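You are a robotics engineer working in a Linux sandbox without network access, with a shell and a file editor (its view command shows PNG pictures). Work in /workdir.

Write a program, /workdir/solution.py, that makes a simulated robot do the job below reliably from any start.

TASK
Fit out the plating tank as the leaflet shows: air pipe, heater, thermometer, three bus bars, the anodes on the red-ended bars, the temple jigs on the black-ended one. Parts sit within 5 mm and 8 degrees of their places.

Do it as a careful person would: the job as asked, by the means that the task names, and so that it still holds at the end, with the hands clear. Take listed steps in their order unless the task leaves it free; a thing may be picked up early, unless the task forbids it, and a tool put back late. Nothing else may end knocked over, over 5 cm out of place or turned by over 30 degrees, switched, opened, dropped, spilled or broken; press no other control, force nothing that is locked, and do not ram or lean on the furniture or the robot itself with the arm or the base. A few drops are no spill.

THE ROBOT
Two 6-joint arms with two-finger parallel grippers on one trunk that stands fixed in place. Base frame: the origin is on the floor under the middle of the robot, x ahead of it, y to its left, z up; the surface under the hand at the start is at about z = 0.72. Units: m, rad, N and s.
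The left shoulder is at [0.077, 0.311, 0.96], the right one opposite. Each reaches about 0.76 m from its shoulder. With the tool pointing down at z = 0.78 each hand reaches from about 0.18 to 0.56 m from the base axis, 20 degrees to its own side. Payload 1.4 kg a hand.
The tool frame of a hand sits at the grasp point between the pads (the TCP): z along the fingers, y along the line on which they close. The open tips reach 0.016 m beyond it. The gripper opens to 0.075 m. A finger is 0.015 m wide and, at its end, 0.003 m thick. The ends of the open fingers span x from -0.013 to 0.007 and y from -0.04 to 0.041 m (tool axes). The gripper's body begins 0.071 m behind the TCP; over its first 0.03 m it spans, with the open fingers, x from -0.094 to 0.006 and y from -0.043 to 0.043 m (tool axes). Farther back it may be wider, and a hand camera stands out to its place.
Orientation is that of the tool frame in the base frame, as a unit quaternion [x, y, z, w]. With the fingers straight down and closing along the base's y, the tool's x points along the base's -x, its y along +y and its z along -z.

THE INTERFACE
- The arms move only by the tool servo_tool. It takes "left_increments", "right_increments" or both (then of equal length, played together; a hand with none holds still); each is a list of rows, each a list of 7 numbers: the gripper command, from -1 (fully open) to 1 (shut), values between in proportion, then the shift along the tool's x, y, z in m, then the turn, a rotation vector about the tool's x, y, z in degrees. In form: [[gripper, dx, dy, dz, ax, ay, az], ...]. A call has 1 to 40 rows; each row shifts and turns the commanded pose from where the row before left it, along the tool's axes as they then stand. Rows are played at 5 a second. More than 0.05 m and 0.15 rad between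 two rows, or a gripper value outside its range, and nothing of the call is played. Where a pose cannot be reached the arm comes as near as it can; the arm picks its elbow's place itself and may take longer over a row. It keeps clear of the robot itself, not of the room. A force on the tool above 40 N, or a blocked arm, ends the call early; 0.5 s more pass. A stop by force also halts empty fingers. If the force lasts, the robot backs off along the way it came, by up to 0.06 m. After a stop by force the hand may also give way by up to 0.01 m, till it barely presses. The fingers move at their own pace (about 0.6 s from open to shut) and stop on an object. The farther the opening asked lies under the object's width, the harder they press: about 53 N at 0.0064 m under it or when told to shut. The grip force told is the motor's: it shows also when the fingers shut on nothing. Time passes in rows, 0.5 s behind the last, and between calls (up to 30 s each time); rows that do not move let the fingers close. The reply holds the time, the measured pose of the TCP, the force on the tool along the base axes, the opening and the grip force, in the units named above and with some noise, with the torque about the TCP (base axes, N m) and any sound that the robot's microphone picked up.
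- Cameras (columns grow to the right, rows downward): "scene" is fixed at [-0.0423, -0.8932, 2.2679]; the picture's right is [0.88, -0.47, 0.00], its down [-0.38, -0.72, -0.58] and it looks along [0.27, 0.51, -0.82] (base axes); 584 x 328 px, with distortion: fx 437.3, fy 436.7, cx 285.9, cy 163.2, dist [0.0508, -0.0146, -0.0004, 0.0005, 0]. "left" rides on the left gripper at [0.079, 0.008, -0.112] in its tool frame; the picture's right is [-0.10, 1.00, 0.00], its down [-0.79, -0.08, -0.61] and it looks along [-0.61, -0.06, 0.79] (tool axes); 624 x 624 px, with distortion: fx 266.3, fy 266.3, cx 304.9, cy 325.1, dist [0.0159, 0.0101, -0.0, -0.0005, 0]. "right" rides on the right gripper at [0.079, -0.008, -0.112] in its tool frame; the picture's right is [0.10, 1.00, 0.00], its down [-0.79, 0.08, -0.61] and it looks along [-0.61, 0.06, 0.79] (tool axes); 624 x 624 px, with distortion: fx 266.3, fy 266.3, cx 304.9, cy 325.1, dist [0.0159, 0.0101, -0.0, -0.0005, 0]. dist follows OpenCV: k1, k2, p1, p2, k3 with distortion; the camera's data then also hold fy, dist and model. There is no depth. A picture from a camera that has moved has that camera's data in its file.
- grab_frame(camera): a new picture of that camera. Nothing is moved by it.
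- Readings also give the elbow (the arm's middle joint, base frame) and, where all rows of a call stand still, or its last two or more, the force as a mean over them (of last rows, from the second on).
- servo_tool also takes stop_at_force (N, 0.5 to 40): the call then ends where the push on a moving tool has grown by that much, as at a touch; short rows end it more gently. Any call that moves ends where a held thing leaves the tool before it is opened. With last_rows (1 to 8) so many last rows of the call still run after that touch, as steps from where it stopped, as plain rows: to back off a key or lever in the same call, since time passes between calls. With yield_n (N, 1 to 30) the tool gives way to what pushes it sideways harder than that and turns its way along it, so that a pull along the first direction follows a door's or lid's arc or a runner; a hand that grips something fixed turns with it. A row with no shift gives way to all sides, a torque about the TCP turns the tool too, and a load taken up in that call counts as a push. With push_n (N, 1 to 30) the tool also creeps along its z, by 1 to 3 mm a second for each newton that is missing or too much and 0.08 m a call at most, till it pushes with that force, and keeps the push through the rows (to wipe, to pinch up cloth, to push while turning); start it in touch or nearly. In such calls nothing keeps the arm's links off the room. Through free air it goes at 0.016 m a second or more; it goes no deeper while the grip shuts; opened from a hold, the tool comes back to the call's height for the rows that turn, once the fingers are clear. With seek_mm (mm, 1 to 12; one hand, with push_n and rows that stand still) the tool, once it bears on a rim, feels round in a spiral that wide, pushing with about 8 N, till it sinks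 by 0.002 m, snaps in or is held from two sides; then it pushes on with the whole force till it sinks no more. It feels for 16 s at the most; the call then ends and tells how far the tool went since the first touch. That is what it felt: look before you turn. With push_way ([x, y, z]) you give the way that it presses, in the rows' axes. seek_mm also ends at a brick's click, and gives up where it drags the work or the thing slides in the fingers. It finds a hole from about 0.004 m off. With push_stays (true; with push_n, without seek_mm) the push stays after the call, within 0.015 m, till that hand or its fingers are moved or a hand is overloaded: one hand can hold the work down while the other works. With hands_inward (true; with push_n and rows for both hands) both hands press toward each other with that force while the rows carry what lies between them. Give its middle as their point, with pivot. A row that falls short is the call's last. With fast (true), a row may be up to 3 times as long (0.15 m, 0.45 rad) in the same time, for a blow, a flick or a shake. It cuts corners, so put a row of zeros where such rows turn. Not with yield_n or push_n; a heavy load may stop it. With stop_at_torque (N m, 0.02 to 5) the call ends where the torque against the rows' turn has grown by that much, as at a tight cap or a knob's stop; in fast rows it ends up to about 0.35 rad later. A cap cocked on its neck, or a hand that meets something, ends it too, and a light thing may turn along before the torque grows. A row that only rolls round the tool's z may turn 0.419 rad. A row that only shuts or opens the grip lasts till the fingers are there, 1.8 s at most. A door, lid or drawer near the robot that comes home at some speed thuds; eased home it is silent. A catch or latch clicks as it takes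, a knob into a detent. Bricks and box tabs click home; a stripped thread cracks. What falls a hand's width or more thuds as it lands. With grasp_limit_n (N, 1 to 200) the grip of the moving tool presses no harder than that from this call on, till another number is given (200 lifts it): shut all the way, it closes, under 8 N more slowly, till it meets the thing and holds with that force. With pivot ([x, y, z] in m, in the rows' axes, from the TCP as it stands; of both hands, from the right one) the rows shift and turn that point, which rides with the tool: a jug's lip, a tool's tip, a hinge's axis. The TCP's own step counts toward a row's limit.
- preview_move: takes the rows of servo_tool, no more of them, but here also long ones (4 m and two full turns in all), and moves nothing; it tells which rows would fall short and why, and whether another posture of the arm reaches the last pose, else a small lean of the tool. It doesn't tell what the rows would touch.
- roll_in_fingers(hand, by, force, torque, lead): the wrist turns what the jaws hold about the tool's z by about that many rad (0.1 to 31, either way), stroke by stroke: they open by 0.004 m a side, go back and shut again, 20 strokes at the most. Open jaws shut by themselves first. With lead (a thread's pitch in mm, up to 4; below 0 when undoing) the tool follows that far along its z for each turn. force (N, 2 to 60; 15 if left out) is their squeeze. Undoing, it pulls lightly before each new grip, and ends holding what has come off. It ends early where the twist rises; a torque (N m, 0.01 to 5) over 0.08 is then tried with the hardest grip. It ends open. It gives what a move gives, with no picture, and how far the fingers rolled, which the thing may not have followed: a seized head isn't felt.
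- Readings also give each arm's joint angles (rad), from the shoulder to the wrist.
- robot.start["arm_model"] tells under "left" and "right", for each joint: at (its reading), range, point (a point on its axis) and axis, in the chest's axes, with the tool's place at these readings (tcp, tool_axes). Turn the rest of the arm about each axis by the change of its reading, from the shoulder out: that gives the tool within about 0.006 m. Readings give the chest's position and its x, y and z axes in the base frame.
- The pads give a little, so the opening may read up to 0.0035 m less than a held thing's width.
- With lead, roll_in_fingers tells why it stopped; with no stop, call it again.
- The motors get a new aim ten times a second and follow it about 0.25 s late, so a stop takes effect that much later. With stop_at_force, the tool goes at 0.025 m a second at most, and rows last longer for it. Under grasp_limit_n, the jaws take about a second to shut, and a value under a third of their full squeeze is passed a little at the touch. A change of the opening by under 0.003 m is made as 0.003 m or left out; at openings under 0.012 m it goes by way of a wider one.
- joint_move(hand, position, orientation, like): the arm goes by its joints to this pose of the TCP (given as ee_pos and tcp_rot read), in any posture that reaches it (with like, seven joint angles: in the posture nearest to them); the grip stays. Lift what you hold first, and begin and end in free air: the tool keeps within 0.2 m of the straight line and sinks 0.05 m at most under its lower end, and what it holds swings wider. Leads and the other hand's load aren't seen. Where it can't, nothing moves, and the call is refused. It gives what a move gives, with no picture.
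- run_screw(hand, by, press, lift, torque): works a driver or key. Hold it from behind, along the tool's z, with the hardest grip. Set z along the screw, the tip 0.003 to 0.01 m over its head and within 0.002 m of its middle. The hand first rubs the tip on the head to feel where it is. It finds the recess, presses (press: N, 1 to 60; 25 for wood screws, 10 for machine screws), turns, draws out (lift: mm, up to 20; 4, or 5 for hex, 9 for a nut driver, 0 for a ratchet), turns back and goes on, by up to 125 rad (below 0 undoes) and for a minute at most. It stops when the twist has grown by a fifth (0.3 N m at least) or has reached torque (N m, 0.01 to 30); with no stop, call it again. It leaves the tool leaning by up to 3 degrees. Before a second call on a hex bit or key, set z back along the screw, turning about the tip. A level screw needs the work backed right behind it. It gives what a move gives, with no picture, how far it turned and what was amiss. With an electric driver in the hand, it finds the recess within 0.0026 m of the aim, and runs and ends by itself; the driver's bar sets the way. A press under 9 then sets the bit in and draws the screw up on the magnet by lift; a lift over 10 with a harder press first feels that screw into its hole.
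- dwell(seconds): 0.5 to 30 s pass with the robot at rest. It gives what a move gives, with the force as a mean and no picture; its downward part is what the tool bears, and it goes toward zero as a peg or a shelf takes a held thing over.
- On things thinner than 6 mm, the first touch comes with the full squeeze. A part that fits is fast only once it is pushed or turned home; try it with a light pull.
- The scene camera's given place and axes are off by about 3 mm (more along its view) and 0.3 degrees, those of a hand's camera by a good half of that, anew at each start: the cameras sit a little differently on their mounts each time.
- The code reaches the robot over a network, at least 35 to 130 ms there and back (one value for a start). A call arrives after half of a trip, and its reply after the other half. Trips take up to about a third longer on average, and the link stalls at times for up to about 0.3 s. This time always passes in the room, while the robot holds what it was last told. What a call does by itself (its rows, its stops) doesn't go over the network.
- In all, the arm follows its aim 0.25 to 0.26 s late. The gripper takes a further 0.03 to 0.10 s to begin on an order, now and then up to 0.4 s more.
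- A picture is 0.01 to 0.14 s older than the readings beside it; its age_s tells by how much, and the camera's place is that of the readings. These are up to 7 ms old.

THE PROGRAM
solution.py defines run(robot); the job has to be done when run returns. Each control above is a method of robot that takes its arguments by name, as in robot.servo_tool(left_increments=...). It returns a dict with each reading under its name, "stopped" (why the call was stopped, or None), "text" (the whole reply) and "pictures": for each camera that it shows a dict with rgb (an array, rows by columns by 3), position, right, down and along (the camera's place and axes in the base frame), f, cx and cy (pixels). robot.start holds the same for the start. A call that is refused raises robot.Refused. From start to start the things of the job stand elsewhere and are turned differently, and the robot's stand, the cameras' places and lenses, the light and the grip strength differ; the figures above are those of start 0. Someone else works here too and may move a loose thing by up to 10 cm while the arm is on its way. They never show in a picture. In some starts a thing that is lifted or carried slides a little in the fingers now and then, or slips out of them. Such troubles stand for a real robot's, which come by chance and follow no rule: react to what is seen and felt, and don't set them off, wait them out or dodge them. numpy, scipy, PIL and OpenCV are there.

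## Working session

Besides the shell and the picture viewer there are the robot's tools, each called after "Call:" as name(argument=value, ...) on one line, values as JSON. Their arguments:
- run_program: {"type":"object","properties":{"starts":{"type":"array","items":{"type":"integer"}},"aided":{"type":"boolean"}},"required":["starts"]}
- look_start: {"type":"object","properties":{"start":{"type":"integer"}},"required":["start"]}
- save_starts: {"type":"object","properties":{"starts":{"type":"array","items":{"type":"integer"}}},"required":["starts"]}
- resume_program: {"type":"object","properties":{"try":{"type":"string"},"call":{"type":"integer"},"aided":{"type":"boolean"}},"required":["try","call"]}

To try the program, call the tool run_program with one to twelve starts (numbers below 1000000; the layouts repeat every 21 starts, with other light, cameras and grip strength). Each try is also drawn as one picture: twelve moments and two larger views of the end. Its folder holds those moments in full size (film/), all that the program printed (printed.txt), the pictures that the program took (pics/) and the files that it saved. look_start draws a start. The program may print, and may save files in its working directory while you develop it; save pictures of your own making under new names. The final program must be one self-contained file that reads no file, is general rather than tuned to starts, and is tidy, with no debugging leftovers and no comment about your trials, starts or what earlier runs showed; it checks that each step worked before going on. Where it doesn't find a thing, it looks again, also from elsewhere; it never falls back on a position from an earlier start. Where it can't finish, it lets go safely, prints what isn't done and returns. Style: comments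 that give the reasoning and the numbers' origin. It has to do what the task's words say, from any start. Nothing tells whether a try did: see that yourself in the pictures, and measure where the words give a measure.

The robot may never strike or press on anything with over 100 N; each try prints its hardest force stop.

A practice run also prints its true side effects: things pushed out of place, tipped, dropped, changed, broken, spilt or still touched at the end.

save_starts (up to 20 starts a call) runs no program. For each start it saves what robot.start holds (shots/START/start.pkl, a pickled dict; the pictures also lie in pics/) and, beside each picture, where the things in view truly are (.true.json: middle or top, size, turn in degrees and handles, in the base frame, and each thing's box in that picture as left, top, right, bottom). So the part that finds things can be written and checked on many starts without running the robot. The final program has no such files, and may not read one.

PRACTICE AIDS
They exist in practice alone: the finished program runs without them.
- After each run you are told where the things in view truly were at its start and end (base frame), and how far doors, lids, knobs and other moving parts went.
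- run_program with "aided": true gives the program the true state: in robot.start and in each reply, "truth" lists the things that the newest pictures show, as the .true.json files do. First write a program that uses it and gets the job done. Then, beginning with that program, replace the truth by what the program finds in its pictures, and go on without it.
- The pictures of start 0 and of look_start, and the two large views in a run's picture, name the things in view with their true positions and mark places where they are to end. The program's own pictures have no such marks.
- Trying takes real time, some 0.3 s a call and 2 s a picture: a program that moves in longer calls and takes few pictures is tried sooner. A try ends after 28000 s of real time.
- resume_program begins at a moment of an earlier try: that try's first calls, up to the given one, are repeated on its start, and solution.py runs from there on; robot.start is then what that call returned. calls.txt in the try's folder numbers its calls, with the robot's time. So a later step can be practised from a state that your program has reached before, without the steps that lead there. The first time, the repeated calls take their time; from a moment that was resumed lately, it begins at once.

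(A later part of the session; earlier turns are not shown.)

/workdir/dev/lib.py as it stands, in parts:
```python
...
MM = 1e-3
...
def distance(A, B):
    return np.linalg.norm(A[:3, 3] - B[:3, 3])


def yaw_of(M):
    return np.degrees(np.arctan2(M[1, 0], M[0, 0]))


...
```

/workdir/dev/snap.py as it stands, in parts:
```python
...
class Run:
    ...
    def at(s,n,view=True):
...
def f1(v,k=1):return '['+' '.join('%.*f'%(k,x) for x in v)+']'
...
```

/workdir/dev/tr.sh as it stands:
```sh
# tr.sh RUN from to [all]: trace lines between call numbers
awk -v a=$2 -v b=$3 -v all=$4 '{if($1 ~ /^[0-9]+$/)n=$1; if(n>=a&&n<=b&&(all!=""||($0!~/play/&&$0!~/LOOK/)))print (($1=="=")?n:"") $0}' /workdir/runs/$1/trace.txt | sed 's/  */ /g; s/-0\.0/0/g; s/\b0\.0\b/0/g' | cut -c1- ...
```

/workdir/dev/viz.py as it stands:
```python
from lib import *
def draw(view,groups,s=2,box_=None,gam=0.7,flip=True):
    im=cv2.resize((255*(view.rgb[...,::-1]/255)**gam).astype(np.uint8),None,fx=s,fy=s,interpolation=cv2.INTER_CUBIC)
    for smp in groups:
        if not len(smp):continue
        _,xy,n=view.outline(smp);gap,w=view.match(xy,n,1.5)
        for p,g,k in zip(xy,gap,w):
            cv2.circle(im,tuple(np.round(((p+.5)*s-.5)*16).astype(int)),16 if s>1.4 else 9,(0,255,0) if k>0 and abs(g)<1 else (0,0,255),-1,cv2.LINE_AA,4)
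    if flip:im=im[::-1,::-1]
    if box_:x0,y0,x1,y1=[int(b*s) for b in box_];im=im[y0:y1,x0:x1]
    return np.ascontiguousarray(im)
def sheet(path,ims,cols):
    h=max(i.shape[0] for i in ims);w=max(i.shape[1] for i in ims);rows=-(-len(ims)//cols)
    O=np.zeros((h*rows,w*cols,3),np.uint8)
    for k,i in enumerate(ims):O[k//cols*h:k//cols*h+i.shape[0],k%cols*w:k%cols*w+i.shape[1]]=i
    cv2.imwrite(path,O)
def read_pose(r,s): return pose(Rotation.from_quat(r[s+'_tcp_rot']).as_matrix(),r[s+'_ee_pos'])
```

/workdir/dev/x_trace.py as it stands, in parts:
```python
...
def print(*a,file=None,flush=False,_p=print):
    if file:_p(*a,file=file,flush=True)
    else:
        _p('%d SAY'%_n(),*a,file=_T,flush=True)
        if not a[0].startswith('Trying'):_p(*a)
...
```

Call:
run_program(starts=[58,64,65,67,68,69,71,72,73,74,75,77], aided=true)

```text
start 58: the program ran to its end; ended at 1454 s after 1307 calls; force stops 0; side effects: none; picture: runs/027_start58/film.png
truly, at the start (base frame, m): plating tank middle [0.541, -0.099, 0.779], turned -88.0 degrees; air pipe middle [0.354, -0.392, 0.797], turned -86.0 degrees; rod heater middle [0.373, 0.219, 0.799], turned -68.0 degrees; stem thermometer middle [0.391, 0.172, 0.795], turned -68.0 degrees; red-ended bus bar middle [0.362, -0.09, 0.74], turned -88.0 degrees; black-ended bus bar middle [0.332, -0.091, 0.74], turned -88.0 degrees; red-ended bus bar middle [0.392, -0.089, 0.74], turned -88.0 degrees; nickel anode middle [0.496, 0.24, 0.805], turned -98.0 degrees; nickel anode middle [0.486, 0.167, 0.805], turned -98.0 degrees; nickel anode middle [0.566, 0.231, 0.805], turned -98.0 degrees; nickel anode middle [0.555, 0.157, 0.805], turned -98.0 degrees; temple jig middle [0.473, -0.376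, 0.805], turned -92.0 degrees; temple jig middle [0.543, -0.378, 0.805], turned -92.0 degrees; bar rest middle [0.362, -0.09, 0.729], turned -88.0 degrees; jig stand middle [0.508, -0.377, 0.78], turned -92.0 degrees; heater holder middle [0.382, 0.196, 0.772], turned -68.0 degrees
truly, at the end (base frame, m): plating tank middle [0.541, -0.1, 0.779], turned -88.0 degrees; air pipe middle [0.54, -0.084, 0.805], turned -88.0 degrees; rod heater middle [0.562, 0.013, 0.813], turned -88.0 degrees; stem thermometer middle [0.572, -0.208, 0.809], turned -88.0 degrees; red-ended bus bar middle [0.492, -0.101, 0.838], turned -88.0 degrees; black-ended bus bar middle [0.54, -0.099, 0.838], turned -88.0 degrees; red-ended bus bar middle [0.589, -0.095, 0.838], turned -88.0 degrees; nickel anode middle [0.587, -0.046, 0.813], turned -88.0 degrees; nickel anode middle [0.591, -0.146, 0.813], turned -88.0 degrees; nickel anode middle [0.49, -0.052, 0.813], turned -88.0 degrees; nickel anode middle [0.494, -0.151, 0.813], turned -88.0 degrees; temple jig middle [0.542, -0.158, 0.813], turned -87.0 degrees; temple jig middle [0.538, -0.039, 0.813], turned -88.0 degrees; jig stand middle [0.508, -0.377, 0.78], turned -92.0 degrees; heater holder middle [0.382, 0.195, 0.772], turned -69.0 degrees; anode stand middle [0.525, 0.2, 0.78], turned -97.0 degrees
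The tank is fitted out.
worst 3.0 mm; moved plati 1/0, jig s 0/0, heate 1/-1; calls 1307

start 64: the program ran to its end; ended at 1502 s after 1387 calls; force stops 0; side effects: none; picture: runs/027_start64/film.png
truly, at the start (base frame, m): plating tank middle [0.555, -0.078, 0.779], turned -79.0 degrees; air pipe middle [0.423, -0.434, 0.797], turned -98.0 degrees; rod heater middle [0.373, 0.205, 0.799], turned -67.0 degrees; stem thermometer middle [0.392, 0.159, 0.795], turned -67.0 degrees; red-ended bus bar middle [0.372, -0.085, 0.74], turned -94.0 degrees; black-ended bus bar middle [0.342, -0.083, 0.74], turned -94.0 degrees; red-ended bus bar middle [0.402, -0.088, 0.74], turned -94.0 degrees; nickel anode middle [0.499, 0.218, 0.805], turned -98.0 degrees; nickel anode middle [0.489, 0.145, 0.805], turned -98.0 degrees; nickel anode middle [0.569, 0.209, 0.805], turned -98.0 degrees; nickel anode middle [0.559, 0.136, 0.805], turned -98.0 degrees; temple jig middle [0.547, -0.343, 0.805], turned -96.0 degrees; temple jig middle [0.617, -0.35, 0.805], turned -96.0 degrees; bar rest middle [0.372, -0.085, 0.729], turned -94.0 degrees; heater holder middle [0.383, 0.182, 0.772], turned -67.0 degrees; jig stand middle [0.582, -0.347, 0.78], turned -96.0 degrees
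truly, at the end (base frame, m): plating tank middle [0.555, -0.078, 0.779], turned -79.0 degrees; air pipe middle [0.551, -0.062, 0.805], turned -79.0 degrees; rod heater middle [0.559, 0.035, 0.813], turned -79.0 degrees; stem thermometer middle [0.602, -0.181, 0.809], turned -79.0 degrees; red-ended bus bar middle [0.507, -0.085, 0.838], turned -79.0 degrees; black-ended bus bar middle [0.554, -0.08, 0.838], turned -79.0 degrees; red-ended bus bar middle [0.602, -0.067, 0.838], turned -79.0 degrees; nickel anode middle [0.592, -0.018, 0.813], turned -79.0 degrees; nickel anode middle [0.611, -0.116, 0.813], turned -79.0 degrees; nickel anode middle [0.497, -0.038, 0.813], turned -79.0 degrees; nickel anode middle [0.516, -0.135, 0.813], turned -79.0 degrees; temple jig middle [0.565, -0.136, 0.813], turned -79.0 degrees; temple jig middle [0.542, -0.019, 0.813], turned -79.0 degrees; heater holder middle [0.383, 0.182, 0.772], turned -67.0 degrees; jig stand middle [0.582, -0.347, 0.78], turned -96.0 degrees; anode stand middle [0.53, 0.227, 0.78], turned -85.0 degrees
The tank is fitted out.
worst 2.8 mm; moved plati 0/0, heate 0/0, jig s 0/0; calls 1387

start 65: the program ran to its end; ended at 1379 s after 1222 calls; force stops 0; side effects: none; picture: runs/027_start65/film.png
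truly, at the start (base frame, m): plating tank middle [0.568, -0.096, 0.779], turned -85.0 degrees; air pipe middle [0.369, -0.376, 0.797], turned -85.0 degrees; rod heater middle [0.378, 0.228, 0.799], turned -61.0 degrees; stem thermometer middle [0.402, 0.184, 0.795], turned -61.0 degrees; red-ended bus bar middle [0.38, -0.095, 0.74], turned -95.0 degrees; black-ended bus bar middle [0.35, -0.092, 0.74], turned -95.0 degrees; red-ended bus bar middle [0.41, -0.098, 0.74], turned -95.0 degrees; nickel anode middle [0.494, 0.211, 0.805], turned -80.0 degrees; nickel anode middle [0.506, 0.138, 0.805], turned -80.0 degrees; nickel anode middle [0.563, 0.223, 0.805], turned -80.0 degrees; nickel anode middle [0.575, 0.15, 0.805], turned -80.0 degrees; temple jig middle [0.495, -0.331, 0.805], turned -99.0 degrees; temple jig middle [0.564, -0.342, 0.805], turned -99.0 degrees; bar rest middle [0.38, -0.095, 0.729], turned -95.0 degrees; heater holder middle [0.39, 0.206, 0.772], turned -61.0 degrees; jig stand middle [0.53, -0.337, 0.78], turned -99.0 degrees
truly, at the end (base frame, m): plating tank middle [0.568, -0.096, 0.779], turned -85.0 degrees; air pipe middle [0.566, -0.08, 0.805], turned -85.0 degrees; rod heater middle [0.584, 0.017, 0.813], turned -85.0 degrees; stem thermometer middle [0.604, -0.204, 0.809], turned -85.0 degrees; red-ended bus bar middle [0.52, -0.1, 0.838], turned -85.0 degrees; black-ended bus bar middle [0.568, -0.095, 0.838], turned -85.0 degrees; red-ended bus bar middle [0.616, -0.092, 0.838], turned -85.0 degrees; nickel anode middle [0.611, -0.042, 0.813], turned -85.0 degrees; nickel anode middle [0.621, -0.142, 0.813], turned -85.0 degrees; nickel anode middle [0.516, -0.052, 0.813], turned -85.0 degrees; nickel anode middle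 [0.525, -0.15, 0.813], turned -85.0 degrees; temple jig middle [0.574, -0.155, 0.813], turned -84.0 degrees; temple jig middle [0.562, -0.035, 0.813], turned -85.0 degrees; heater holder middle [0.39, 0.206, 0.772], turned -61.0 degrees; jig stand middle [0.53, -0.337, 0.78], turned -99.0 degrees; anode stand middle [0.533, 0.181, 0.78], turned -80.0 degrees
The tank is fitted out.
worst 1.8 mm; moved plati 0/0, heate 0/0, jig s 0/0; calls 1222

start 67: the program ran to its end; ended at 1463 s after 1240 calls; force stops 0; side effects: none; picture: runs/027_start67/film.png
truly, at the start (base frame, m): plating tank middle [0.566, -0.066, 0.779], turned -97.0 degrees; air pipe middle [0.395, -0.367, 0.797], turned -91.0 degrees; rod heater middle [0.373, 0.26, 0.799], turned -75.0 degrees; stem thermometer middle [0.386, 0.211, 0.795], turned -75.0 degrees; red-ended bus bar middle [0.367, -0.078, 0.74], turned -94.0 degrees; black-ended bus bar middle [0.337, -0.075, 0.74], turned -94.0 degrees; red-ended bus bar middle [0.396, -0.08, 0.74], turned -94.0 degrees; nickel anode middle [0.528, 0.234, 0.805], turned -77.0 degrees; nickel anode middle [0.544, 0.162, 0.805], turned -77.0 degrees; nickel anode middle [0.596, 0.249, 0.805], turned -77.0 degrees; nickel anode middle [0.612, 0.177, 0.805], turned -77.0 degrees; temple jig middle [0.473, -0.366, 0.805], turned -94.0 degrees; temple jig middle [0.543, -0.371, 0.805], turned -94.0 degrees; bar rest middle [0.367, -0.078, 0.729], turned -94.0 degrees; heater holder middle [0.379, 0.235, 0.772], turned -75.0 degrees; jig stand middle [0.508, -0.369, 0.78], turned -94.0 degrees
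truly, at the end (base frame, m): plating tank middle [0.566, -0.066, 0.779], turned -97.0 degrees; air pipe middle [0.567, -0.05, 0.805], turned -97.0 degrees; rod heater middle [0.606, 0.041, 0.813], turned -96.0 degrees; stem thermometer middle [0.58, -0.179, 0.809], turned -97.0 degrees; red-ended bus bar middle [0.519, -0.06, 0.838], turned -96.0 degrees; black-ended bus bar middle [0.566, -0.064, 0.838], turned -97.0 degrees; red-ended bus bar middle [0.615, -0.07, 0.838], turned -96.0 degrees; nickel anode middle [0.62, -0.019, 0.813], turned -96.0 degrees; nickel anode middle [0.609, -0.12, 0.813], turned -96.0 degrees; nickel anode middle [0.524, -0.011, 0.813], turned -96.0 degrees; nickel anode middle [0.513, -0.109, 0.813], turned -96.0 degrees; temple jig middle [0.559, -0.125, 0.813], turned -96.0 degrees; temple jig middle [0.573, -0.005, 0.813], turned -97.0 degrees; heater holder middle [0.38, 0.235, 0.772], turned -75.0 degrees; jig stand middle [0.508, -0.369, 0.78], turned -94.0 degrees; anode stand middle [0.569, 0.206, 0.78], turned -77.0 degrees
The tank is fitted out.
worst 2.8 mm; moved plati 0/0, heate 1/0, jig s 0/0; calls 1240

start 68: the program ran to its end; ended at 1323 s after 1164 calls; force stops 0; side effects: none; picture: runs/027_start68/film.png
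truly, at the start (base frame, m): plating tank middle [0.551, -0.099, 0.779], turned -95.0 degrees; air pipe middle [0.375, -0.407, 0.797], turned -93.0 degrees; rod heater middle [0.406, 0.205, 0.799], turned -120.0 degrees; stem thermometer middle [0.381, 0.161, 0.795], turned -120.0 degrees; red-ended bus bar middle [0.36, -0.088, 0.74], turned -91.0 degrees; black-ended bus bar middle [0.33, -0.088, 0.74], turned -91.0 degrees; red-ended bus bar middle [0.39, -0.088, 0.74], turned -91.0 degrees; nickel anode middle [0.55, 0.236, 0.805], turned -118.0 degrees; nickel anode middle [0.516, 0.171, 0.805], turned -118.0 degrees; nickel anode middle [0.613, 0.204, 0.805], turned -118.0 degrees; nickel anode middle [0.578, 0.138, 0.805], turned -118.0 degrees; temple jig middle [0.504, -0.365, 0.805], turned -86.0 degrees; temple jig middle [0.574, -0.36, 0.805], turned -86.0 degrees; bar rest middle [0.36, -0.088, 0.729], turned -91.0 degrees; heater holder middle [0.393, 0.183, 0.772], turned -120.0 degrees; jig stand middle [0.539, -0.363, 0.78], turned -86.0 degrees
truly, at the end (base frame, m): plating tank middle [0.551, -0.099, 0.779], turned -95.0 degrees; air pipe middle [0.551, -0.082, 0.805], turned -96.0 degrees; rod heater middle [0.588, 0.009, 0.813], turned -95.0 degrees; stem thermometer middle [0.566, -0.212, 0.809], turned -96.0 degrees; red-ended bus bar middle [0.503, -0.093, 0.838], turned -95.0 degrees; black-ended bus bar middle [0.551, -0.097, 0.838], turned -95.0 degrees; red-ended bus bar middle [0.599, -0.103, 0.838], turned -95.0 degrees; nickel anode middle [0.604, -0.053, 0.813], turned -95.0 degrees; nickel anode middle [0.594, -0.153, 0.813], turned -95.0 degrees; nickel anode middle [0.507, -0.045, 0.813], turned -95.0 degrees; nickel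 anode middle [0.498, -0.143, 0.813], turned -95.0 degrees; temple jig middle [0.504, -0.365, 0.805], turned -86.0 degrees; temple jig middle [0.574, -0.36, 0.805], turned -86.0 degrees; bar rest middle [0.355, -0.088, 0.729], turned -90.0 degrees; plating tank leaflet middle [0.794, -0.083, 0.973], turned -91.0 degrees; anode stand middle [0.564, 0.187, 0.78], turned -117.0 degrees
CRASH  in best), key=lambda M: (self.hits(M) - 0.4).sum())
  File "solution.py", line 1455, in <lambda>
    return max((M for _, M in best), key=lambda M: (self.hits(M) - 0.4).sum())
                                                    ~~~~~~~~~^^^
  File "solution.py", line 1439, in hits
    return np.concatenate([view.hits(samples) for view, samples in self.shown(M)])
           ~~~~~~~~~~~~~~^^^^^^^^^^^^^^^^^^^^^^^^^^^^^^^^^^^^^^^^^^^^^^^^^^^^^^^^^
ValueError: need at least one array to concatenate

start 69: the program ran to its end; ended at 1375 s after 1224 calls; force stops 0; side effects: none; picture: runs/027_start69/film.png
truly, at the start (base frame, m): plating tank middle [0.567, -0.068, 0.779], turned -89.0 degrees; air pipe middle [0.387, -0.36, 0.797], turned -81.0 degrees; rod heater middle [0.388, 0.242, 0.799], turned -95.0 degrees; stem thermometer middle [0.383, 0.192, 0.795], turned -95.0 degrees; red-ended bus bar middle [0.38, -0.081, 0.74], turned -90.0 degrees; black-ended bus bar middle [0.35, -0.081, 0.74], turned -90.0 degrees; red-ended bus bar middle [0.41, -0.081, 0.74], turned -90.0 degrees; nickel anode middle [0.494, 0.262, 0.805], turned -83.0 degrees; nickel anode middle [0.503, 0.189, 0.805], turned -83.0 degrees; nickel anode middle [0.564, 0.271, 0.805], turned -83.0 degrees; nickel anode middle [0.573, 0.197, 0.805], turned -83.0 degrees; temple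 jig middle [0.546, -0.357, 0.805], turned -53.0 degrees; temple jig middle [0.602, -0.315, 0.805], turned -53.0 degrees; bar rest middle [0.38, -0.081, 0.729], turned -90.0 degrees; heater holder middle [0.386, 0.217, 0.772], turned -95.0 degrees; anode stand middle [0.533, 0.23, 0.78], turned -83.0 degrees
truly, at the end (base frame, m): plating tank middle [0.567, -0.068, 0.779], turned -89.0 degrees; air pipe middle [0.567, -0.052, 0.805], turned -90.0 degrees; rod heater middle [0.592, 0.043, 0.813], turned -89.0 degrees; stem thermometer middle [0.595, -0.179, 0.809], turned -90.0 degrees; red-ended bus bar middle [0.519, -0.068, 0.838], turned -89.0 degrees; black-ended bus bar middle [0.568, -0.067, 0.838], turned -89.0 degrees; red-ended bus bar middle [0.616, -0.066, 0.838], turned -89.0 degrees; nickel anode middle [0.615, -0.017, 0.813], turned -89.0 degrees; nickel anode middle [0.616, -0.117, 0.813], turned -89.0 degrees; nickel anode middle [0.518, -0.02, 0.813], turned -89.0 degrees; nickel anode middle [0.52, -0.118, 0.813], turned -89.0 degrees; temple jig middle [0.569, -0.128, 0.813], turned -89.0 degrees; temple jig middle [0.567, -0.006, 0.813], turned -89.0 degrees; jig stand middle [0.574, -0.336, 0.78], turned -53.0 degrees; anode stand middle [0.533, 0.23, 0.78], turned -83.0 degrees
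The tank is fitted out.
worst 2.5 mm; moved plati 0/0, heate 2/1, anode 0/0; calls 1224

start 71: the program ran to its end; ended at 1338 s after 1214 calls; force stops 0; side effects: none; picture: runs/027_start71/film.png
truly, at the start (base frame, m): plating tank middle [0.553, -0.085, 0.779], turned -97.0 degrees; air pipe middle [0.385, -0.349, 0.797], turned -83.0 degrees; rod heater middle [0.359, 0.238, 0.799], turned -82.0 degrees; stem thermometer middle [0.366, 0.189, 0.795], turned -82.0 degrees; red-ended bus bar middle [0.373, -0.056, 0.74], turned -82.0 degrees; black-ended bus bar middle [0.343, -0.06, 0.74], turned -82.0 degrees; red-ended bus bar middle [0.402, -0.052, 0.74], turned -82.0 degrees; nickel anode middle [0.495, 0.215, 0.805], turned -70.0 degrees; nickel anode middle [0.52, 0.145, 0.805], turned -70.0 degrees; nickel anode middle [0.561, 0.239, 0.805], turned -70.0 degrees; nickel anode middle [0.586, 0.169, 0.805], turned -70.0 degrees; temple jig middle [0.52, -0.336, 0.805], turned -112.0 degrees; temple jig middle [0.585, -0.363, 0.805], turned -112.0 degrees; bar rest middle [0.373, -0.056, 0.729], turned -82.0 degrees; heater holder middle [0.362, 0.214, 0.772], turned -82.0 degrees; jig stand middle [0.553, -0.349, 0.78], turned -112.0 degrees
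truly, at the end (base frame, m): plating tank middle [0.553, -0.085, 0.779], turned -97.0 degrees; air pipe middle [0.554, -0.068, 0.805], turned -96.0 degrees; rod heater middle [0.592, 0.023, 0.813], turned -97.0 degrees; stem thermometer middle [0.567, -0.198, 0.809], turned -96.0 degrees; red-ended bus bar middle [0.506, -0.079, 0.838], turned -97.0 degrees; black-ended bus bar middle [0.553, -0.084, 0.838], turned -96.0 degrees; red-ended bus bar middle [0.601, -0.09, 0.838], turned -97.0 degrees; nickel anode middle [0.607, -0.04, 0.813], turned -97.0 degrees; nickel anode middle [0.595, -0.14, 0.813], turned -97.0 degrees; nickel anode middle [0.511, -0.03, 0.813], turned -97.0 degrees; nickel anode middle [0.5, -0.128, 0.813], turned -97.0 degrees; temple jig middle [0.546, -0.144, 0.813], turned -96.0 degrees; temple jig middle [0.56, -0.023, 0.813], turned -96.0 degrees; heater holder middle [0.362, 0.214, 0.772], turned -82.0 degrees; jig stand middle [0.553, -0.349, 0.78], turned -112.0 degrees; anode stand middle [0.54, 0.192, 0.78], turned -70.0 degrees
The tank is fitted out.
worst 2.4 mm; moved plati 0/0, heate 0/0, jig s 0/0; calls 1214

start 72: the program ran to its end; ended at 1543 s after 1411 calls; force stops 0; side effects: none; picture: runs/027_start72/film.png
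truly, at the start (base frame, m): plating tank middle [0.569, -0.057, 0.779], turned -79.0 degrees; air pipe middle [0.456, -0.43, 0.797], turned -76.0 degrees; rod heater middle [0.364, 0.26, 0.799], turned -69.0 degrees; stem thermometer middle [0.381, 0.213, 0.795], turned -69.0 degrees; red-ended bus bar middle [0.374, -0.038, 0.74], turned -87.0 degrees; black-ended bus bar middle [0.344, -0.04, 0.74], turned -87.0 degrees; red-ended bus bar middle [0.404, -0.037, 0.74], turned -87.0 degrees; nickel anode middle [0.499, 0.264, 0.805], turned -74.0 degrees; nickel anode middle [0.519, 0.192, 0.805], turned -74.0 degrees; nickel anode middle [0.566, 0.283, 0.805], turned -74.0 degrees; nickel anode middle [0.586, 0.212, 0.805], turned -74.0 degrees; temple jig middle [0.574, -0.317, 0.805], turned -88.0 degrees; temple jig middle [0.644, -0.314, 0.805], turned -88.0 degrees; bar rest middle [0.374, -0.038, 0.729], turned -87.0 degrees; heater holder middle [0.372, 0.237, 0.772], turned -69.0 degrees; jig stand middle [0.609, -0.316, 0.78], turned -88.0 degrees
truly, at the end (base frame, m): plating tank middle [0.569, -0.057, 0.779], turned -79.0 degrees; air pipe middle [0.565, -0.042, 0.805], turned -79.0 degrees; rod heater middle [0.572, 0.056, 0.813], turned -79.0 degrees; stem thermometer middle [0.616, -0.162, 0.809], turned -87.0 degrees; red-ended bus bar middle [0.521, -0.067, 0.838], turned -79.0 degrees; black-ended bus bar middle [0.569, -0.057, 0.838], turned -79.0 degrees; red-ended bus bar middle [0.616, -0.048, 0.838], turned -79.0 degrees; nickel anode middle [0.606, 0.001, 0.813], turned -79.0 degrees; nickel anode middle [0.626, -0.097, 0.813], turned -79.0 degrees; nickel anode middle [0.511, -0.02, 0.813], turned -79.0 degrees; nickel anode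 middle [0.531, -0.115, 0.813], turned -79.0 degrees; temple jig middle [0.581, -0.116, 0.813], turned -78.0 degrees; temple jig middle [0.557, 0.002, 0.813], turned -79.0 degrees; heater holder middle [0.372, 0.237, 0.772], turned -69.0 degrees; anode stand middle [0.542, 0.238, 0.78], turned -73.0 degrees; jig stand middle [0.609, -0.316, 0.78], turned -88.0 degrees
The tank is fitted out.
worst 2.8 mm; moved plati 0/0, heate 0/0, jig s 0/0; calls 1411

start 73: the program ran to its end; ended at 1457 s after 1313 calls; force stops 0; side effects: none; picture: runs/027_start73/film.png
truly, at the start (base frame, m): plating tank middle [0.567, -0.101, 0.779], turned -95.0 degrees; air pipe middle [0.387, -0.423, 0.797], turned -92.0 degrees; rod heater middle [0.407, 0.191, 0.799], turned -86.0 degrees; stem thermometer middle [0.41, 0.142, 0.795], turned -86.0 degrees; red-ended bus bar middle [0.363, -0.074, 0.74], turned -92.0 degrees; black-ended bus bar middle [0.333, -0.073, 0.74], turned -92.0 degrees; red-ended bus bar middle [0.393, -0.075, 0.74], turned -92.0 degrees; nickel anode middle [0.494, 0.223, 0.805], turned -88.0 degrees; nickel anode middle [0.497, 0.149, 0.805], turned -88.0 degrees; nickel anode middle [0.564, 0.226, 0.805], turned -88.0 degrees; nickel anode middle [0.567, 0.152, 0.805], turned -88.0 degrees; temple jig middle [0.532, -0.386, 0.805], turned -72.0 degrees; temple jig middle [0.598, -0.365, 0.805], turned -72.0 degrees; bar rest middle [0.363, -0.074, 0.729], turned -92.0 degrees; jig stand middle [0.565, -0.376, 0.78], turned -72.0 degrees; heater holder middle [0.408, 0.166, 0.772], turned -86.0 degrees
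truly, at the end (base frame, m): plating tank middle [0.567, -0.101, 0.779], turned -95.0 degrees; air pipe middle [0.567, -0.085, 0.805], turned -95.0 degrees; rod heater middle [0.603, 0.006, 0.813], turned -95.0 degrees; stem thermometer middle [0.583, -0.215, 0.809], turned -95.0 degrees; red-ended bus bar middle [0.52, -0.096, 0.838], turned -95.0 degrees; black-ended bus bar middle [0.567, -0.1, 0.838], turned -95.0 degrees; red-ended bus bar middle [0.615, -0.103, 0.838], turned -95.0 degrees; nickel anode middle [0.619, -0.055, 0.813], turned -95.0 degrees; nickel anode middle [0.611, -0.154, 0.813], turned -95.0 degrees; nickel anode middle [0.524, -0.048, 0.813], turned -95.0 degrees; nickel anode middle [0.515, -0.146, 0.813], turned -95.0 degrees; temple jig middle [0.561, -0.16, 0.813], turned -95.0 degrees; temple jig middle [0.572, -0.039, 0.813], turned -95.0 degrees; heater holder middle [0.409, 0.166, 0.772], turned -86.0 degrees; jig stand middle [0.565, -0.376, 0.78], turned -72.0 degrees; anode stand middle [0.53, 0.188, 0.78], turned -87.0 degrees
The tank is fitted out.
worst 2.3 mm; moved plati 0/0, heate 1/0, jig s 0/0; calls 1313

start 74: the program ran to its end; ended at 1499 s after 1314 calls; force stops 0; side effects: none; picture: runs/027_start74/film.png
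truly, at the start (base frame, m): plating tank middle [0.566, -0.08, 0.779], turned -87.0 degrees; air pipe middle [0.405, -0.338, 0.797], turned -114.0 degrees; rod heater middle [0.359, 0.208, 0.799], turned -89.0 degrees; stem thermometer middle [0.36, 0.158, 0.795], turned -89.0 degrees; red-ended bus bar middle [0.397, -0.052, 0.74], turned -82.0 degrees; black-ended bus bar middle [0.367, -0.056, 0.74], turned -82.0 degrees; red-ended bus bar middle [0.427, -0.048, 0.74], turned -82.0 degrees; nickel anode middle [0.502, 0.277, 0.805], turned -101.0 degrees; nickel anode middle [0.489, 0.204, 0.805], turned -101.0 degrees; nickel anode middle [0.571, 0.264, 0.805], turned -101.0 degrees; nickel anode middle [0.558, 0.191, 0.805], turned -101.0 degrees; temple jig middle [0.561, -0.359, 0.805], turned -77.0 degrees; temple jig middle [0.629, -0.343, 0.805], turned -77.0 degrees; bar rest middle [0.397, -0.052, 0.729], turned -82.0 degrees; heater holder middle [0.36, 0.183, 0.772], turned -89.0 degrees; jig stand middle [0.595, -0.351, 0.78], turned -77.0 degrees
truly, at the end (base frame, m): plating tank middle [0.566, -0.08, 0.779], turned -87.0 degrees; air pipe middle [0.564, -0.065, 0.805], turned -87.0 degrees; rod heater middle [0.587, 0.032, 0.813], turned -86.0 degrees; stem thermometer middle [0.596, -0.19, 0.809], turned -87.0 degrees; red-ended bus bar middle [0.517, -0.082, 0.838], turned -87.0 degrees; black-ended bus bar middle [0.566, -0.08, 0.838], turned -88.0 degrees; red-ended bus bar middle [0.614, -0.077, 0.838], turned -87.0 degrees; nickel anode middle [0.612, -0.029, 0.813], turned -87.0 degrees; nickel anode middle [0.616, -0.128, 0.813], turned -87.0 degrees; nickel anode middle [0.515, -0.033, 0.813], turned -87.0 degrees; nickel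 anode middle [0.519, -0.132, 0.813], turned -87.0 degrees; temple jig middle [0.568, -0.14, 0.813], turned -88.0 degrees; temple jig middle [0.563, -0.019, 0.813], turned -88.0 degrees; heater holder middle [0.359, 0.183, 0.772], turned -89.0 degrees; anode stand middle [0.529, 0.235, 0.78], turned -100.0 degrees; jig stand middle [0.595, -0.351, 0.78], turned -77.0 degrees
The tank is fitted out.
worst 2.0 mm; moved plati 0/0, heate 1/0, jig s 0/0; calls 1314

start 75: the program ran to its end; ended at 1450 s after 1326 calls; force stops 0; side effects: none; picture: runs/027_start75/film.png
truly, at the start (base frame, m): plating tank middle [0.553, -0.079, 0.779], turned -89.0 degrees; air pipe middle [0.4, -0.391, 0.797], turned -87.0 degrees; rod heater middle [0.413, 0.228, 0.799], turned -83.0 degrees; stem thermometer middle [0.42, 0.178, 0.795], turned -83.0 degrees; red-ended bus bar middle [0.392, -0.061, 0.74], turned -84.0 degrees; black-ended bus bar middle [0.362, -0.064, 0.74], turned -84.0 degrees; red-ended bus bar middle [0.421, -0.058, 0.74], turned -84.0 degrees; nickel anode middle [0.549, 0.24, 0.805], turned -110.0 degrees; nickel anode middle [0.524, 0.171, 0.805], turned -110.0 degrees; nickel anode middle [0.615, 0.216, 0.805], turned -110.0 degrees; nickel anode middle [0.589, 0.146, 0.805], turned -110.0 degrees; temple jig middle [0.496, -0.344, 0.805], turned -98.0 degrees; temple jig middle [0.565, -0.354, 0.805], turned -98.0 degrees; bar rest middle [0.392, -0.061, 0.729], turned -84.0 degrees; heater holder middle [0.416, 0.203, 0.772], turned -83.0 degrees; jig stand middle [0.531, -0.349, 0.78], turned -98.0 degrees
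truly, at the end (base frame, m): plating tank middle [0.553, -0.079, 0.779], turned -89.0 degrees; air pipe middle [0.552, -0.064, 0.805], turned -89.0 degrees; rod heater middle [0.577, 0.032, 0.813], turned -88.0 degrees; stem thermometer middle [0.581, -0.19, 0.809], turned -90.0 degrees; red-ended bus bar middle [0.505, -0.079, 0.838], turned -89.0 degrees; black-ended bus bar middle [0.552, -0.077, 0.838], turned -89.0 degrees; red-ended bus bar middle [0.601, -0.077, 0.838], turned -89.0 degrees; nickel anode middle [0.6, -0.028, 0.813], turned -89.0 degrees; nickel anode middle [0.602, -0.127, 0.813], turned -89.0 degrees; nickel anode middle [0.504, -0.03, 0.813], turned -89.0 degrees; nickel anode middle [0.506, -0.129, 0.813], turned -89.0 degrees; temple jig middle [0.553, -0.139, 0.813], turned -89.0 degrees; temple jig middle [0.551, -0.017, 0.813], turned -89.0 degrees; heater holder middle [0.416, 0.203, 0.772], turned -83.0 degrees; jig stand middle [0.531, -0.349, 0.78], turned -98.0 degrees; anode stand middle [0.568, 0.194, 0.78], turned -110.0 degrees
The tank is fitted out.
worst 2.3 mm; moved plati 0/0, heate 0/0, jig s 0/0; calls 1326

start 77: the program ran to its end; ended at 1419 s after 1305 calls; force stops 0; side effects: none; picture: runs/027_start77/film.png
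truly, at the start (base frame, m): plating tank middle [0.544, -0.105, 0.779], turned -90.0 degrees; air pipe middle [0.419, -0.367, 0.797], turned -87.0 degrees; rod heater middle [0.401, 0.24, 0.799], turned -66.0 degrees; stem thermometer middle [0.421, 0.194, 0.795], turned -66.0 degrees; red-ended bus bar middle [0.377, -0.082, 0.74], turned -88.0 degrees; black-ended bus bar middle [0.347, -0.083, 0.74], turned -88.0 degrees; red-ended bus bar middle [0.407, -0.081, 0.74], turned -88.0 degrees; nickel anode middle [0.525, 0.214, 0.805], turned -100.0 degrees; nickel anode middle [0.513, 0.141, 0.805], turned -100.0 degrees; nickel anode middle [0.594, 0.202, 0.805], turned -100.0 degrees; nickel anode middle [0.582, 0.129, 0.805], turned -100.0 degrees; temple jig middle [0.506, -0.376, 0.805], turned -86.0 degrees; temple jig middle [0.575, -0.37, 0.805], turned -86.0 degrees; bar rest middle [0.377, -0.082, 0.729], turned -88.0 degrees; heater holder middle [0.411, 0.217, 0.772], turned -66.0 degrees; jig stand middle [0.541, -0.373, 0.78], turned -86.0 degrees
truly, at the end (base frame, m): plating tank middle [0.544, -0.105, 0.779], turned -90.0 degrees; air pipe middle [0.542, -0.088, 0.805], turned -90.0 degrees; rod heater middle [0.57, 0.005, 0.813], turned -89.0 degrees; stem thermometer middle [0.571, -0.216, 0.809], turned -91.0 degrees; red-ended bus bar middle [0.495, -0.104, 0.838], turned -90.0 degrees; black-ended bus bar middle [0.544, -0.103, 0.838], turned -90.0 degrees; red-ended bus bar middle [0.592, -0.104, 0.838], turned -90.0 degrees; nickel anode middle [0.592, -0.054, 0.813], turned -90.0 degrees; nickel anode middle [0.592, -0.154, 0.813], turned -90.0 degrees; nickel anode middle [0.495, -0.057, 0.813], turned -90.0 degrees; nickel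 anode middle [0.495, -0.155, 0.813], turned -90.0 degrees; temple jig middle [0.544, -0.164, 0.813], turned -90.0 degrees; temple jig middle [0.543, -0.043, 0.813], turned -90.0 degrees; heater holder middle [0.411, 0.217, 0.772], turned -66.0 degrees; jig stand middle [0.541, -0.373, 0.78], turned -86.0 degrees; anode stand middle [0.553, 0.172, 0.78], turned -100.0 degrees
The tank is fitted out.
worst 2.0 mm; moved plati 0/0, heate 0/0, jig s 0/0; calls 1305
```

```bash
cd /workdir && for r in runs/027_*; do echo == $r; grep -E "SAY|FIND|FOUND" $r/trace.txt | grep -v "fitted out\|worst" | head -20; done; bash dev/tr.sh 027_start68 1080 1170 | cut -c1-220
```

```text
== runs/027_start58
726 SAY Trying again: the anode has slid in the fingers.
== runs/027_start64
923 SAY Trying again: the anode has slid in the fingers.
== runs/027_start65
== runs/027_start67
== runs/027_start68
724 SAY Trying again: the anode has fallen out of the hand.
727 FIND far left anode
737 FOUND anode [-0.1 0.7 0.4][-5.2 0.1 0.1]
1164 SAY Trying again: no hand reaches with the jig.
1164 FIND right jig
1164 SAY CRASH  in best), key=lambda M: (self.hits(M) - 0.4).sum())
== runs/027_start69
== runs/027_start71
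== runs/027_start72
45 SAY Trying again: the air pipe has slid in the fingers.
230 SAY Trying again: the thermometer has slid in the fingers.
== runs/027_start73
== runs/027_start74
== runs/027_start75
988 SAY Trying again: the anode has slid in the fingers.
== runs/027_start77
1083 = anode 0.73 grip[2.4 -5.4 72.5][-0.2 0.1 -0.5] true[-0.2 -0.2 0.5] tilt 5
1086 = anode 0.69 grip[-0.4 -4.3 36.9][0 -0.2 0.2] true[0.1 -0.3 0.3] tilt 5
1096 = anode 0.63 grip[-1.3 1.3 0.8][0.8 0 0.2] true[0.2 -0.3 0.2] tilt 5
1102 = anode 0.63 grip[-0.1 0.3 -1.3][0.6 0.5 0.4] true[-0.1 -0.5 0.4] tilt 5
1119 = anode 0.71 grip[0 0.9 -2.0][0.8 0.5 0.1] true[1.0 -0.4 -1.0] tilt 3
1119 PUT anode tank u -50 v -49 lean 0
1122 = anode 0.65 seat[-1.6 -0.5 122.2][-0.6 -0.2 -0.3] sd[0.3 0.5 0.3] grip[0 1.2 -2.1][0.7 0.4 0.2] true[1.2 0.2 -0.2] tilt 1
1128 = anode 0.65 seat[-0.4 4.0 110.4][-0.1 0.1 0.2] sd[0.2 0.5 0.2] grip[0 1.4 -2.2][0.6 0.4 0.1] true[1.5 -0.3 -0.4] tilt 0
1137 = anode 0.56 seat[-0.7 3.7 41.7][-0.3 0.2 0.2] sd[0.2 0.4 0.2] grip[0 1.3 -2.1][0.6 0.4 0.1] true[0.8 -0.6 -0.7] tilt 1
1144 = anode 0.66 seat[-0.2 -0.8 21.4][-0.4 0.2 -0.1] sd[0.2 0.4 0.2] grip[0 1.3 -2.1][0.6 0.4 0.1] true[0.4 -0.7 -0.4] tilt 1
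1154 = anode 0.65 seat[0.9 0.4 0.4][-0.1 0.1 -0.1] sd[0.2 0.4 0.2] grip[0 1.3 -2.1][0.7 0.4 0.1] true[1.1 -0.4 -0.4] tilt 0
1161 = anode 0.62 seat[1.0 -0.2 0.1][-3.8 0 0] sd[0.3 0.5 0.3] grip[1.6 2.1 33.7][5.3 -0.2 0] true[0.9 -0.4 0] tilt 5
1164 SAY Trying again: no hand reaches with the jig.
1164 FIND right jig
1164 SAY CRASH in best), key=lambda M: (self.hits(M) - 0.4).sum())
 File "solution.py", line 1455, in <lambda>
 return max((M for _, M in best), key=lambda M: (self.hits(M) - 0.4).sum())
 ~~~~~~~~~^^^
 File "solution.py", line 1439, in hits
 return np.concatenate([view.hits(samples) for view, samples in self.shown(M)])
 ~~~~~~~~~~~~~~^^^^^^^^^^^^^^^^^^^^^^^^^^^^^^^^^^^^^^^^^^^^^^^^^^^^^^^^^
ValueError: need at least one array to concatenate
```

```bash
cd /workdir && grep LOOK runs/027_start68/trace.txt | head -12; grep LOOK runs/027_start68/trace.txt | grep -c "jig s"; grep LOOK runs/027_start68/trace.txt | grep "jig s" | tail -8; cat dev/snap.py; cat > dev/t52.py <<'EOF'
import sys,time;sys.path.insert(0,'/workdir/dev')
from snap import *
R=Run(sys.argv[1]);last=None
for n in sorted(R.snaps):
    j,arm=R.at(n)
    M=j.scene.jig_stand.pose
    if last is None or distance(M,last)>0.01: print(n,arm.side,f1(M[:3,3]/MM,0),yaw_of(M),j.scene.jig_stand.lost)
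    last=M
EOF
```

```text
  6 LOOK l 
  10 LOOK r tank 0.77 anode 0.74 heate 0.64
  14 LOOK l tank 0.72 anode 0.72 jig s 0.57 bar r 0.72 air p 0.69
  18 LOOK r tank 0.83 anode 0.70 jig s 0.72 heate 0.76 bar r 0.80
  21 LOOK r tank 0.67 anode 0.70 jig s 0.72 heate 0.75 bar r 0.81 air p 0.64
  24 LOOK r tank 0.62 anode 0.71 jig s 0.69 heate 0.75 bar r 0.81 air p 0.79
  34 LOOK r tank 0.52 anode 0.72 jig s 0.69 heate 0.77 bar r 0.78 air p 0.84
  40 LOOK r tank 0.51 anode 0.72 jig s 0.70 heate 0.77 bar r 0.78
  46 LOOK r tank 0.60 anode 0.71 jig s 0.69 heate 0.73 bar r 0.80
  50 LOOK r tank 0.79 anode 0.78
  56 LOOK r tank 0.83 anode 0.77
  64 LOOK r tank 0.82 anode 0.74
30
  740 LOOK l tank 0.68 anode 0.72 jig s 0.63
  743 LOOK l tank 0.65 anode 0.71 jig s 0.22
  753 LOOK l tank 0.61 anode 0.69 jig s 0.55
  757 LOOK l tank 0.59 anode 0.67 jig s 0.49
  774 LOOK l tank 0.67 anode 0.74 jig s 0.68
  914 LOOK l tank 0.68 anode 0.72 jig s 0.65
  917 LOOK l tank 0.68 anode 0.68 jig s 0.72
  948 LOOK l tank 0.72 anode 0.76 jig s 0.55
# Rebuilds the job as it stood before a look of a recorded run.
import sys,pickle;sys.path.insert(0,'/workdir/dev')
from viz import *
import lib
class Run:
    def __init__(s,name):
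        s.name=name;f=open('/workdir/runs/%s/log.pkl'%name,'rb');s.start=pickle.load(f);s.calls=[]
        while True:
            try:s.calls.append(pickle.load(f))
            except EOFError:break
        f=open('/workdir/runs/%s/snap.pkl'%name,'rb');s.snaps={}
        while True:
            try:d=pickle.load(f);s.snaps[d['n']]=d
            except EOFError:break
        s.job=Job(s)
    def picture(s,n):
        p=s.calls[n-1][2]['pictures'][s.snaps[n]['side']];return dict(p,rgb=cv2.imdecode(p['rgb'],1))
    def truth(s,n):return s.calls[n-1][2].get('truth',[])
    def at(s,n,view=True):
        d=s.snaps[n];j=s.job;F=j.belief.frames;j.belief.cov=d['cov']
        for f,(p,v,l) in zip(F,d['frames']):
            f.parent=None if p is None else F[p];f.value=v
            if l is not None:f.lost=l
        for b,k in zip(j.scene.bars,d['bars']):b.shape=[BAR,RED_BAR,BLACK_BAR][k]
        for a,(q,o,h) in zip(j.arms,d['arms']):
            a.links.q=q;a.links._terms=a.links.terms(q);a.opening=o;a.held=None if h is None else F[h]
        arm=j.left if d['side']=='left' else j.right
        if view:j.view=View(s.picture(n))
        return j,arm
    def true_error(s,n,p):
        T=[t for t in s.truth(n) if p.name in t['name']]
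        if not T:return None,None
        c=apply(p.pose,p.shape.centre-[0,0,.003*(p.name in('heater','thermometer'))]);t=min(T,key=lambda t:np.linalg.norm(c-t['centre']))
        return (t['centre']-c)/MM,t
def f1(v,k=1):return '['+' '.join('%.*f'%(k,x) for x in v)+']'
def dd(D):return f1(D[:3,3]/MM)+f1(np.degrees(rotvec(D)))
```

```bash
cd /workdir && OMP_NUM_THREADS=1 python3 dev/t52.py 027_start68; awk '$1>=935 && $1<=990' runs/027_start68/trace.txt | grep -E "LOOK|PICK|PUT|SAY"; cat dev/show.py
```

```text
6 left [0 0 0] 0.0 True
14 left [536 -365 720] -86.47699860114908 False
535 left [550 -507 720] -76.6906862423298 False
743 left [597 -601 720] -78.49139203656382 False
777 left [658 -867 720] -77.31405009130384 False
927 left [666 -907 720] -78.38509546727128 False
  948 LOOK l tank 0.72 anode 0.76 jig s 0.55
948 PUT anode tank u -50 v -49 lean 0
  951 LOOK l tank 0.77 anode 0.88
  958 LOOK l tank 0.75 anode 0.86
  967 LOOK l tank 0.73 anode 0.88
  974 LOOK l tank 0.71 anode 0.76
  984 LOOK l tank 0.68 anode 0.74
import sys,os,cv2,numpy as np
sys.path.insert(0,'dev')
from viz import sheet
run=sys.argv[1];ns=[a for a in sys.argv[2:] if a.isdigit()]
have=sorted(int(f[:4]) for f in os.listdir('runs/%s/look'%run));ims=[]
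for n in ns:
    n=max(h for h in have if h<=int(n))
    im=cv2.imread('runs/%s/look/%04d.jpg'%(run,n))
    im=im[170:] if 'full' not in sys.argv else im
    cv2.putText(im,str(n),(5,20),0,.6,(255,255,0),2);ims.append(im)
sheet('v/a.png',ims,3)
```

```bash
cd /workdir && grep LOOK runs/027_start68/trace.txt | grep "jig s" | tail -24; awk '$1>=500 && $1<=540' runs/027_start68/trace.txt | grep -E "LOOK|PICK|PUT|SAY"; python3 - <<'EOF'
import sys;sys.path.insert(0,'/workdir/dev')
from snap import *
R=Run('027_start68');print([n for n in sorted(R.snaps) if 480<n<545 or 725<n<780])
EOF
```

```text
  46 LOOK r tank 0.60 anode 0.71 jig s 0.69 heate 0.73 bar r 0.80
  96 LOOK l tank 0.54 anode 0.63 jig s 0.62 heate 0.80 bar r 0.61
  99 LOOK l tank 0.52 anode 0.59 jig s 0.64 heate 0.76 bar r 0.57
  109 LOOK l tank 0.48 anode 0.61 jig s 0.66 heate 0.72 bar r 0.54
  117 LOOK l tank 0.54 anode 0.61 jig s 0.70 heate 0.74 bar r 0.54
  133 LOOK l tank 0.55 anode 0.63 jig s 0.59 heate 0.80 bar r 0.62
  263 LOOK r tank 0.79 anode 0.64 jig s 0.62 heate 0.83
  270 LOOK r tank 0.81 anode 0.66 jig s 0.71 heate 0.81
  514 LOOK l tank 0.70 anode 0.72 jig s 0.58 bar r 0.75
  518 LOOK r tank 0.83 anode 0.72 jig s 0.72 heate 0.73 bar r 0.79
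  522 LOOK l tank 0.65 anode 0.69 jig s 0.50
  525 LOOK l tank 0.63 anode 0.69 jig s 0.56
  535 LOOK l tank 0.61 anode 0.68 jig s 0.46
  540 LOOK l tank 0.63 anode 0.66 jig s 0.70
  557 LOOK l tank 0.69 anode 0.70 jig s 0.55
  692 LOOK l tank 0.67 anode 0.73 jig s 0.36
  740 LOOK l tank 0.68 anode 0.72 jig s 0.63
  743 LOOK l tank 0.65 anode 0.71 jig s 0.22
  753 LOOK l tank 0.61 anode 0.69 jig s 0.55
  757 LOOK l tank 0.59 anode 0.67 jig s 0.49
  774 LOOK l tank 0.67 anode 0.74 jig s 0.68
  914 LOOK l tank 0.68 anode 0.72 jig s 0.65
  917 LOOK l tank 0.68 anode 0.68 jig s 0.72
  948 LOOK l tank 0.72 anode 0.76 jig s 0.55
  505 LOOK r tank 0.80 anode 0.56 heate 0.81 bar r 0.81
  514 LOOK l tank 0.70 anode 0.72 jig s 0.58 bar r 0.75
  518 LOOK r tank 0.83 anode 0.72 jig s 0.72 heate 0.73 bar r 0.79
518 PICK anode left az 90 tilt 43 lean 0
  522 LOOK l tank 0.65 anode 0.69 jig s 0.50
  525 LOOK l tank 0.63 anode 0.69 jig s 0.56
  535 LOOK l tank 0.61 anode 0.68 jig s 0.46
  540 LOOK l tank 0.63 anode 0.66 jig s 0.70
[481, 486, 491, 498, 505, 514, 518, 522, 525, 535, 540, 731, 734, 737, 740, 743, 753, 757, 774, 777]
```

```bash
cd /workdir && python3 dev/show.py 027_start68 522 525 535 540 740 774 full
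```

```text
(no output)
```

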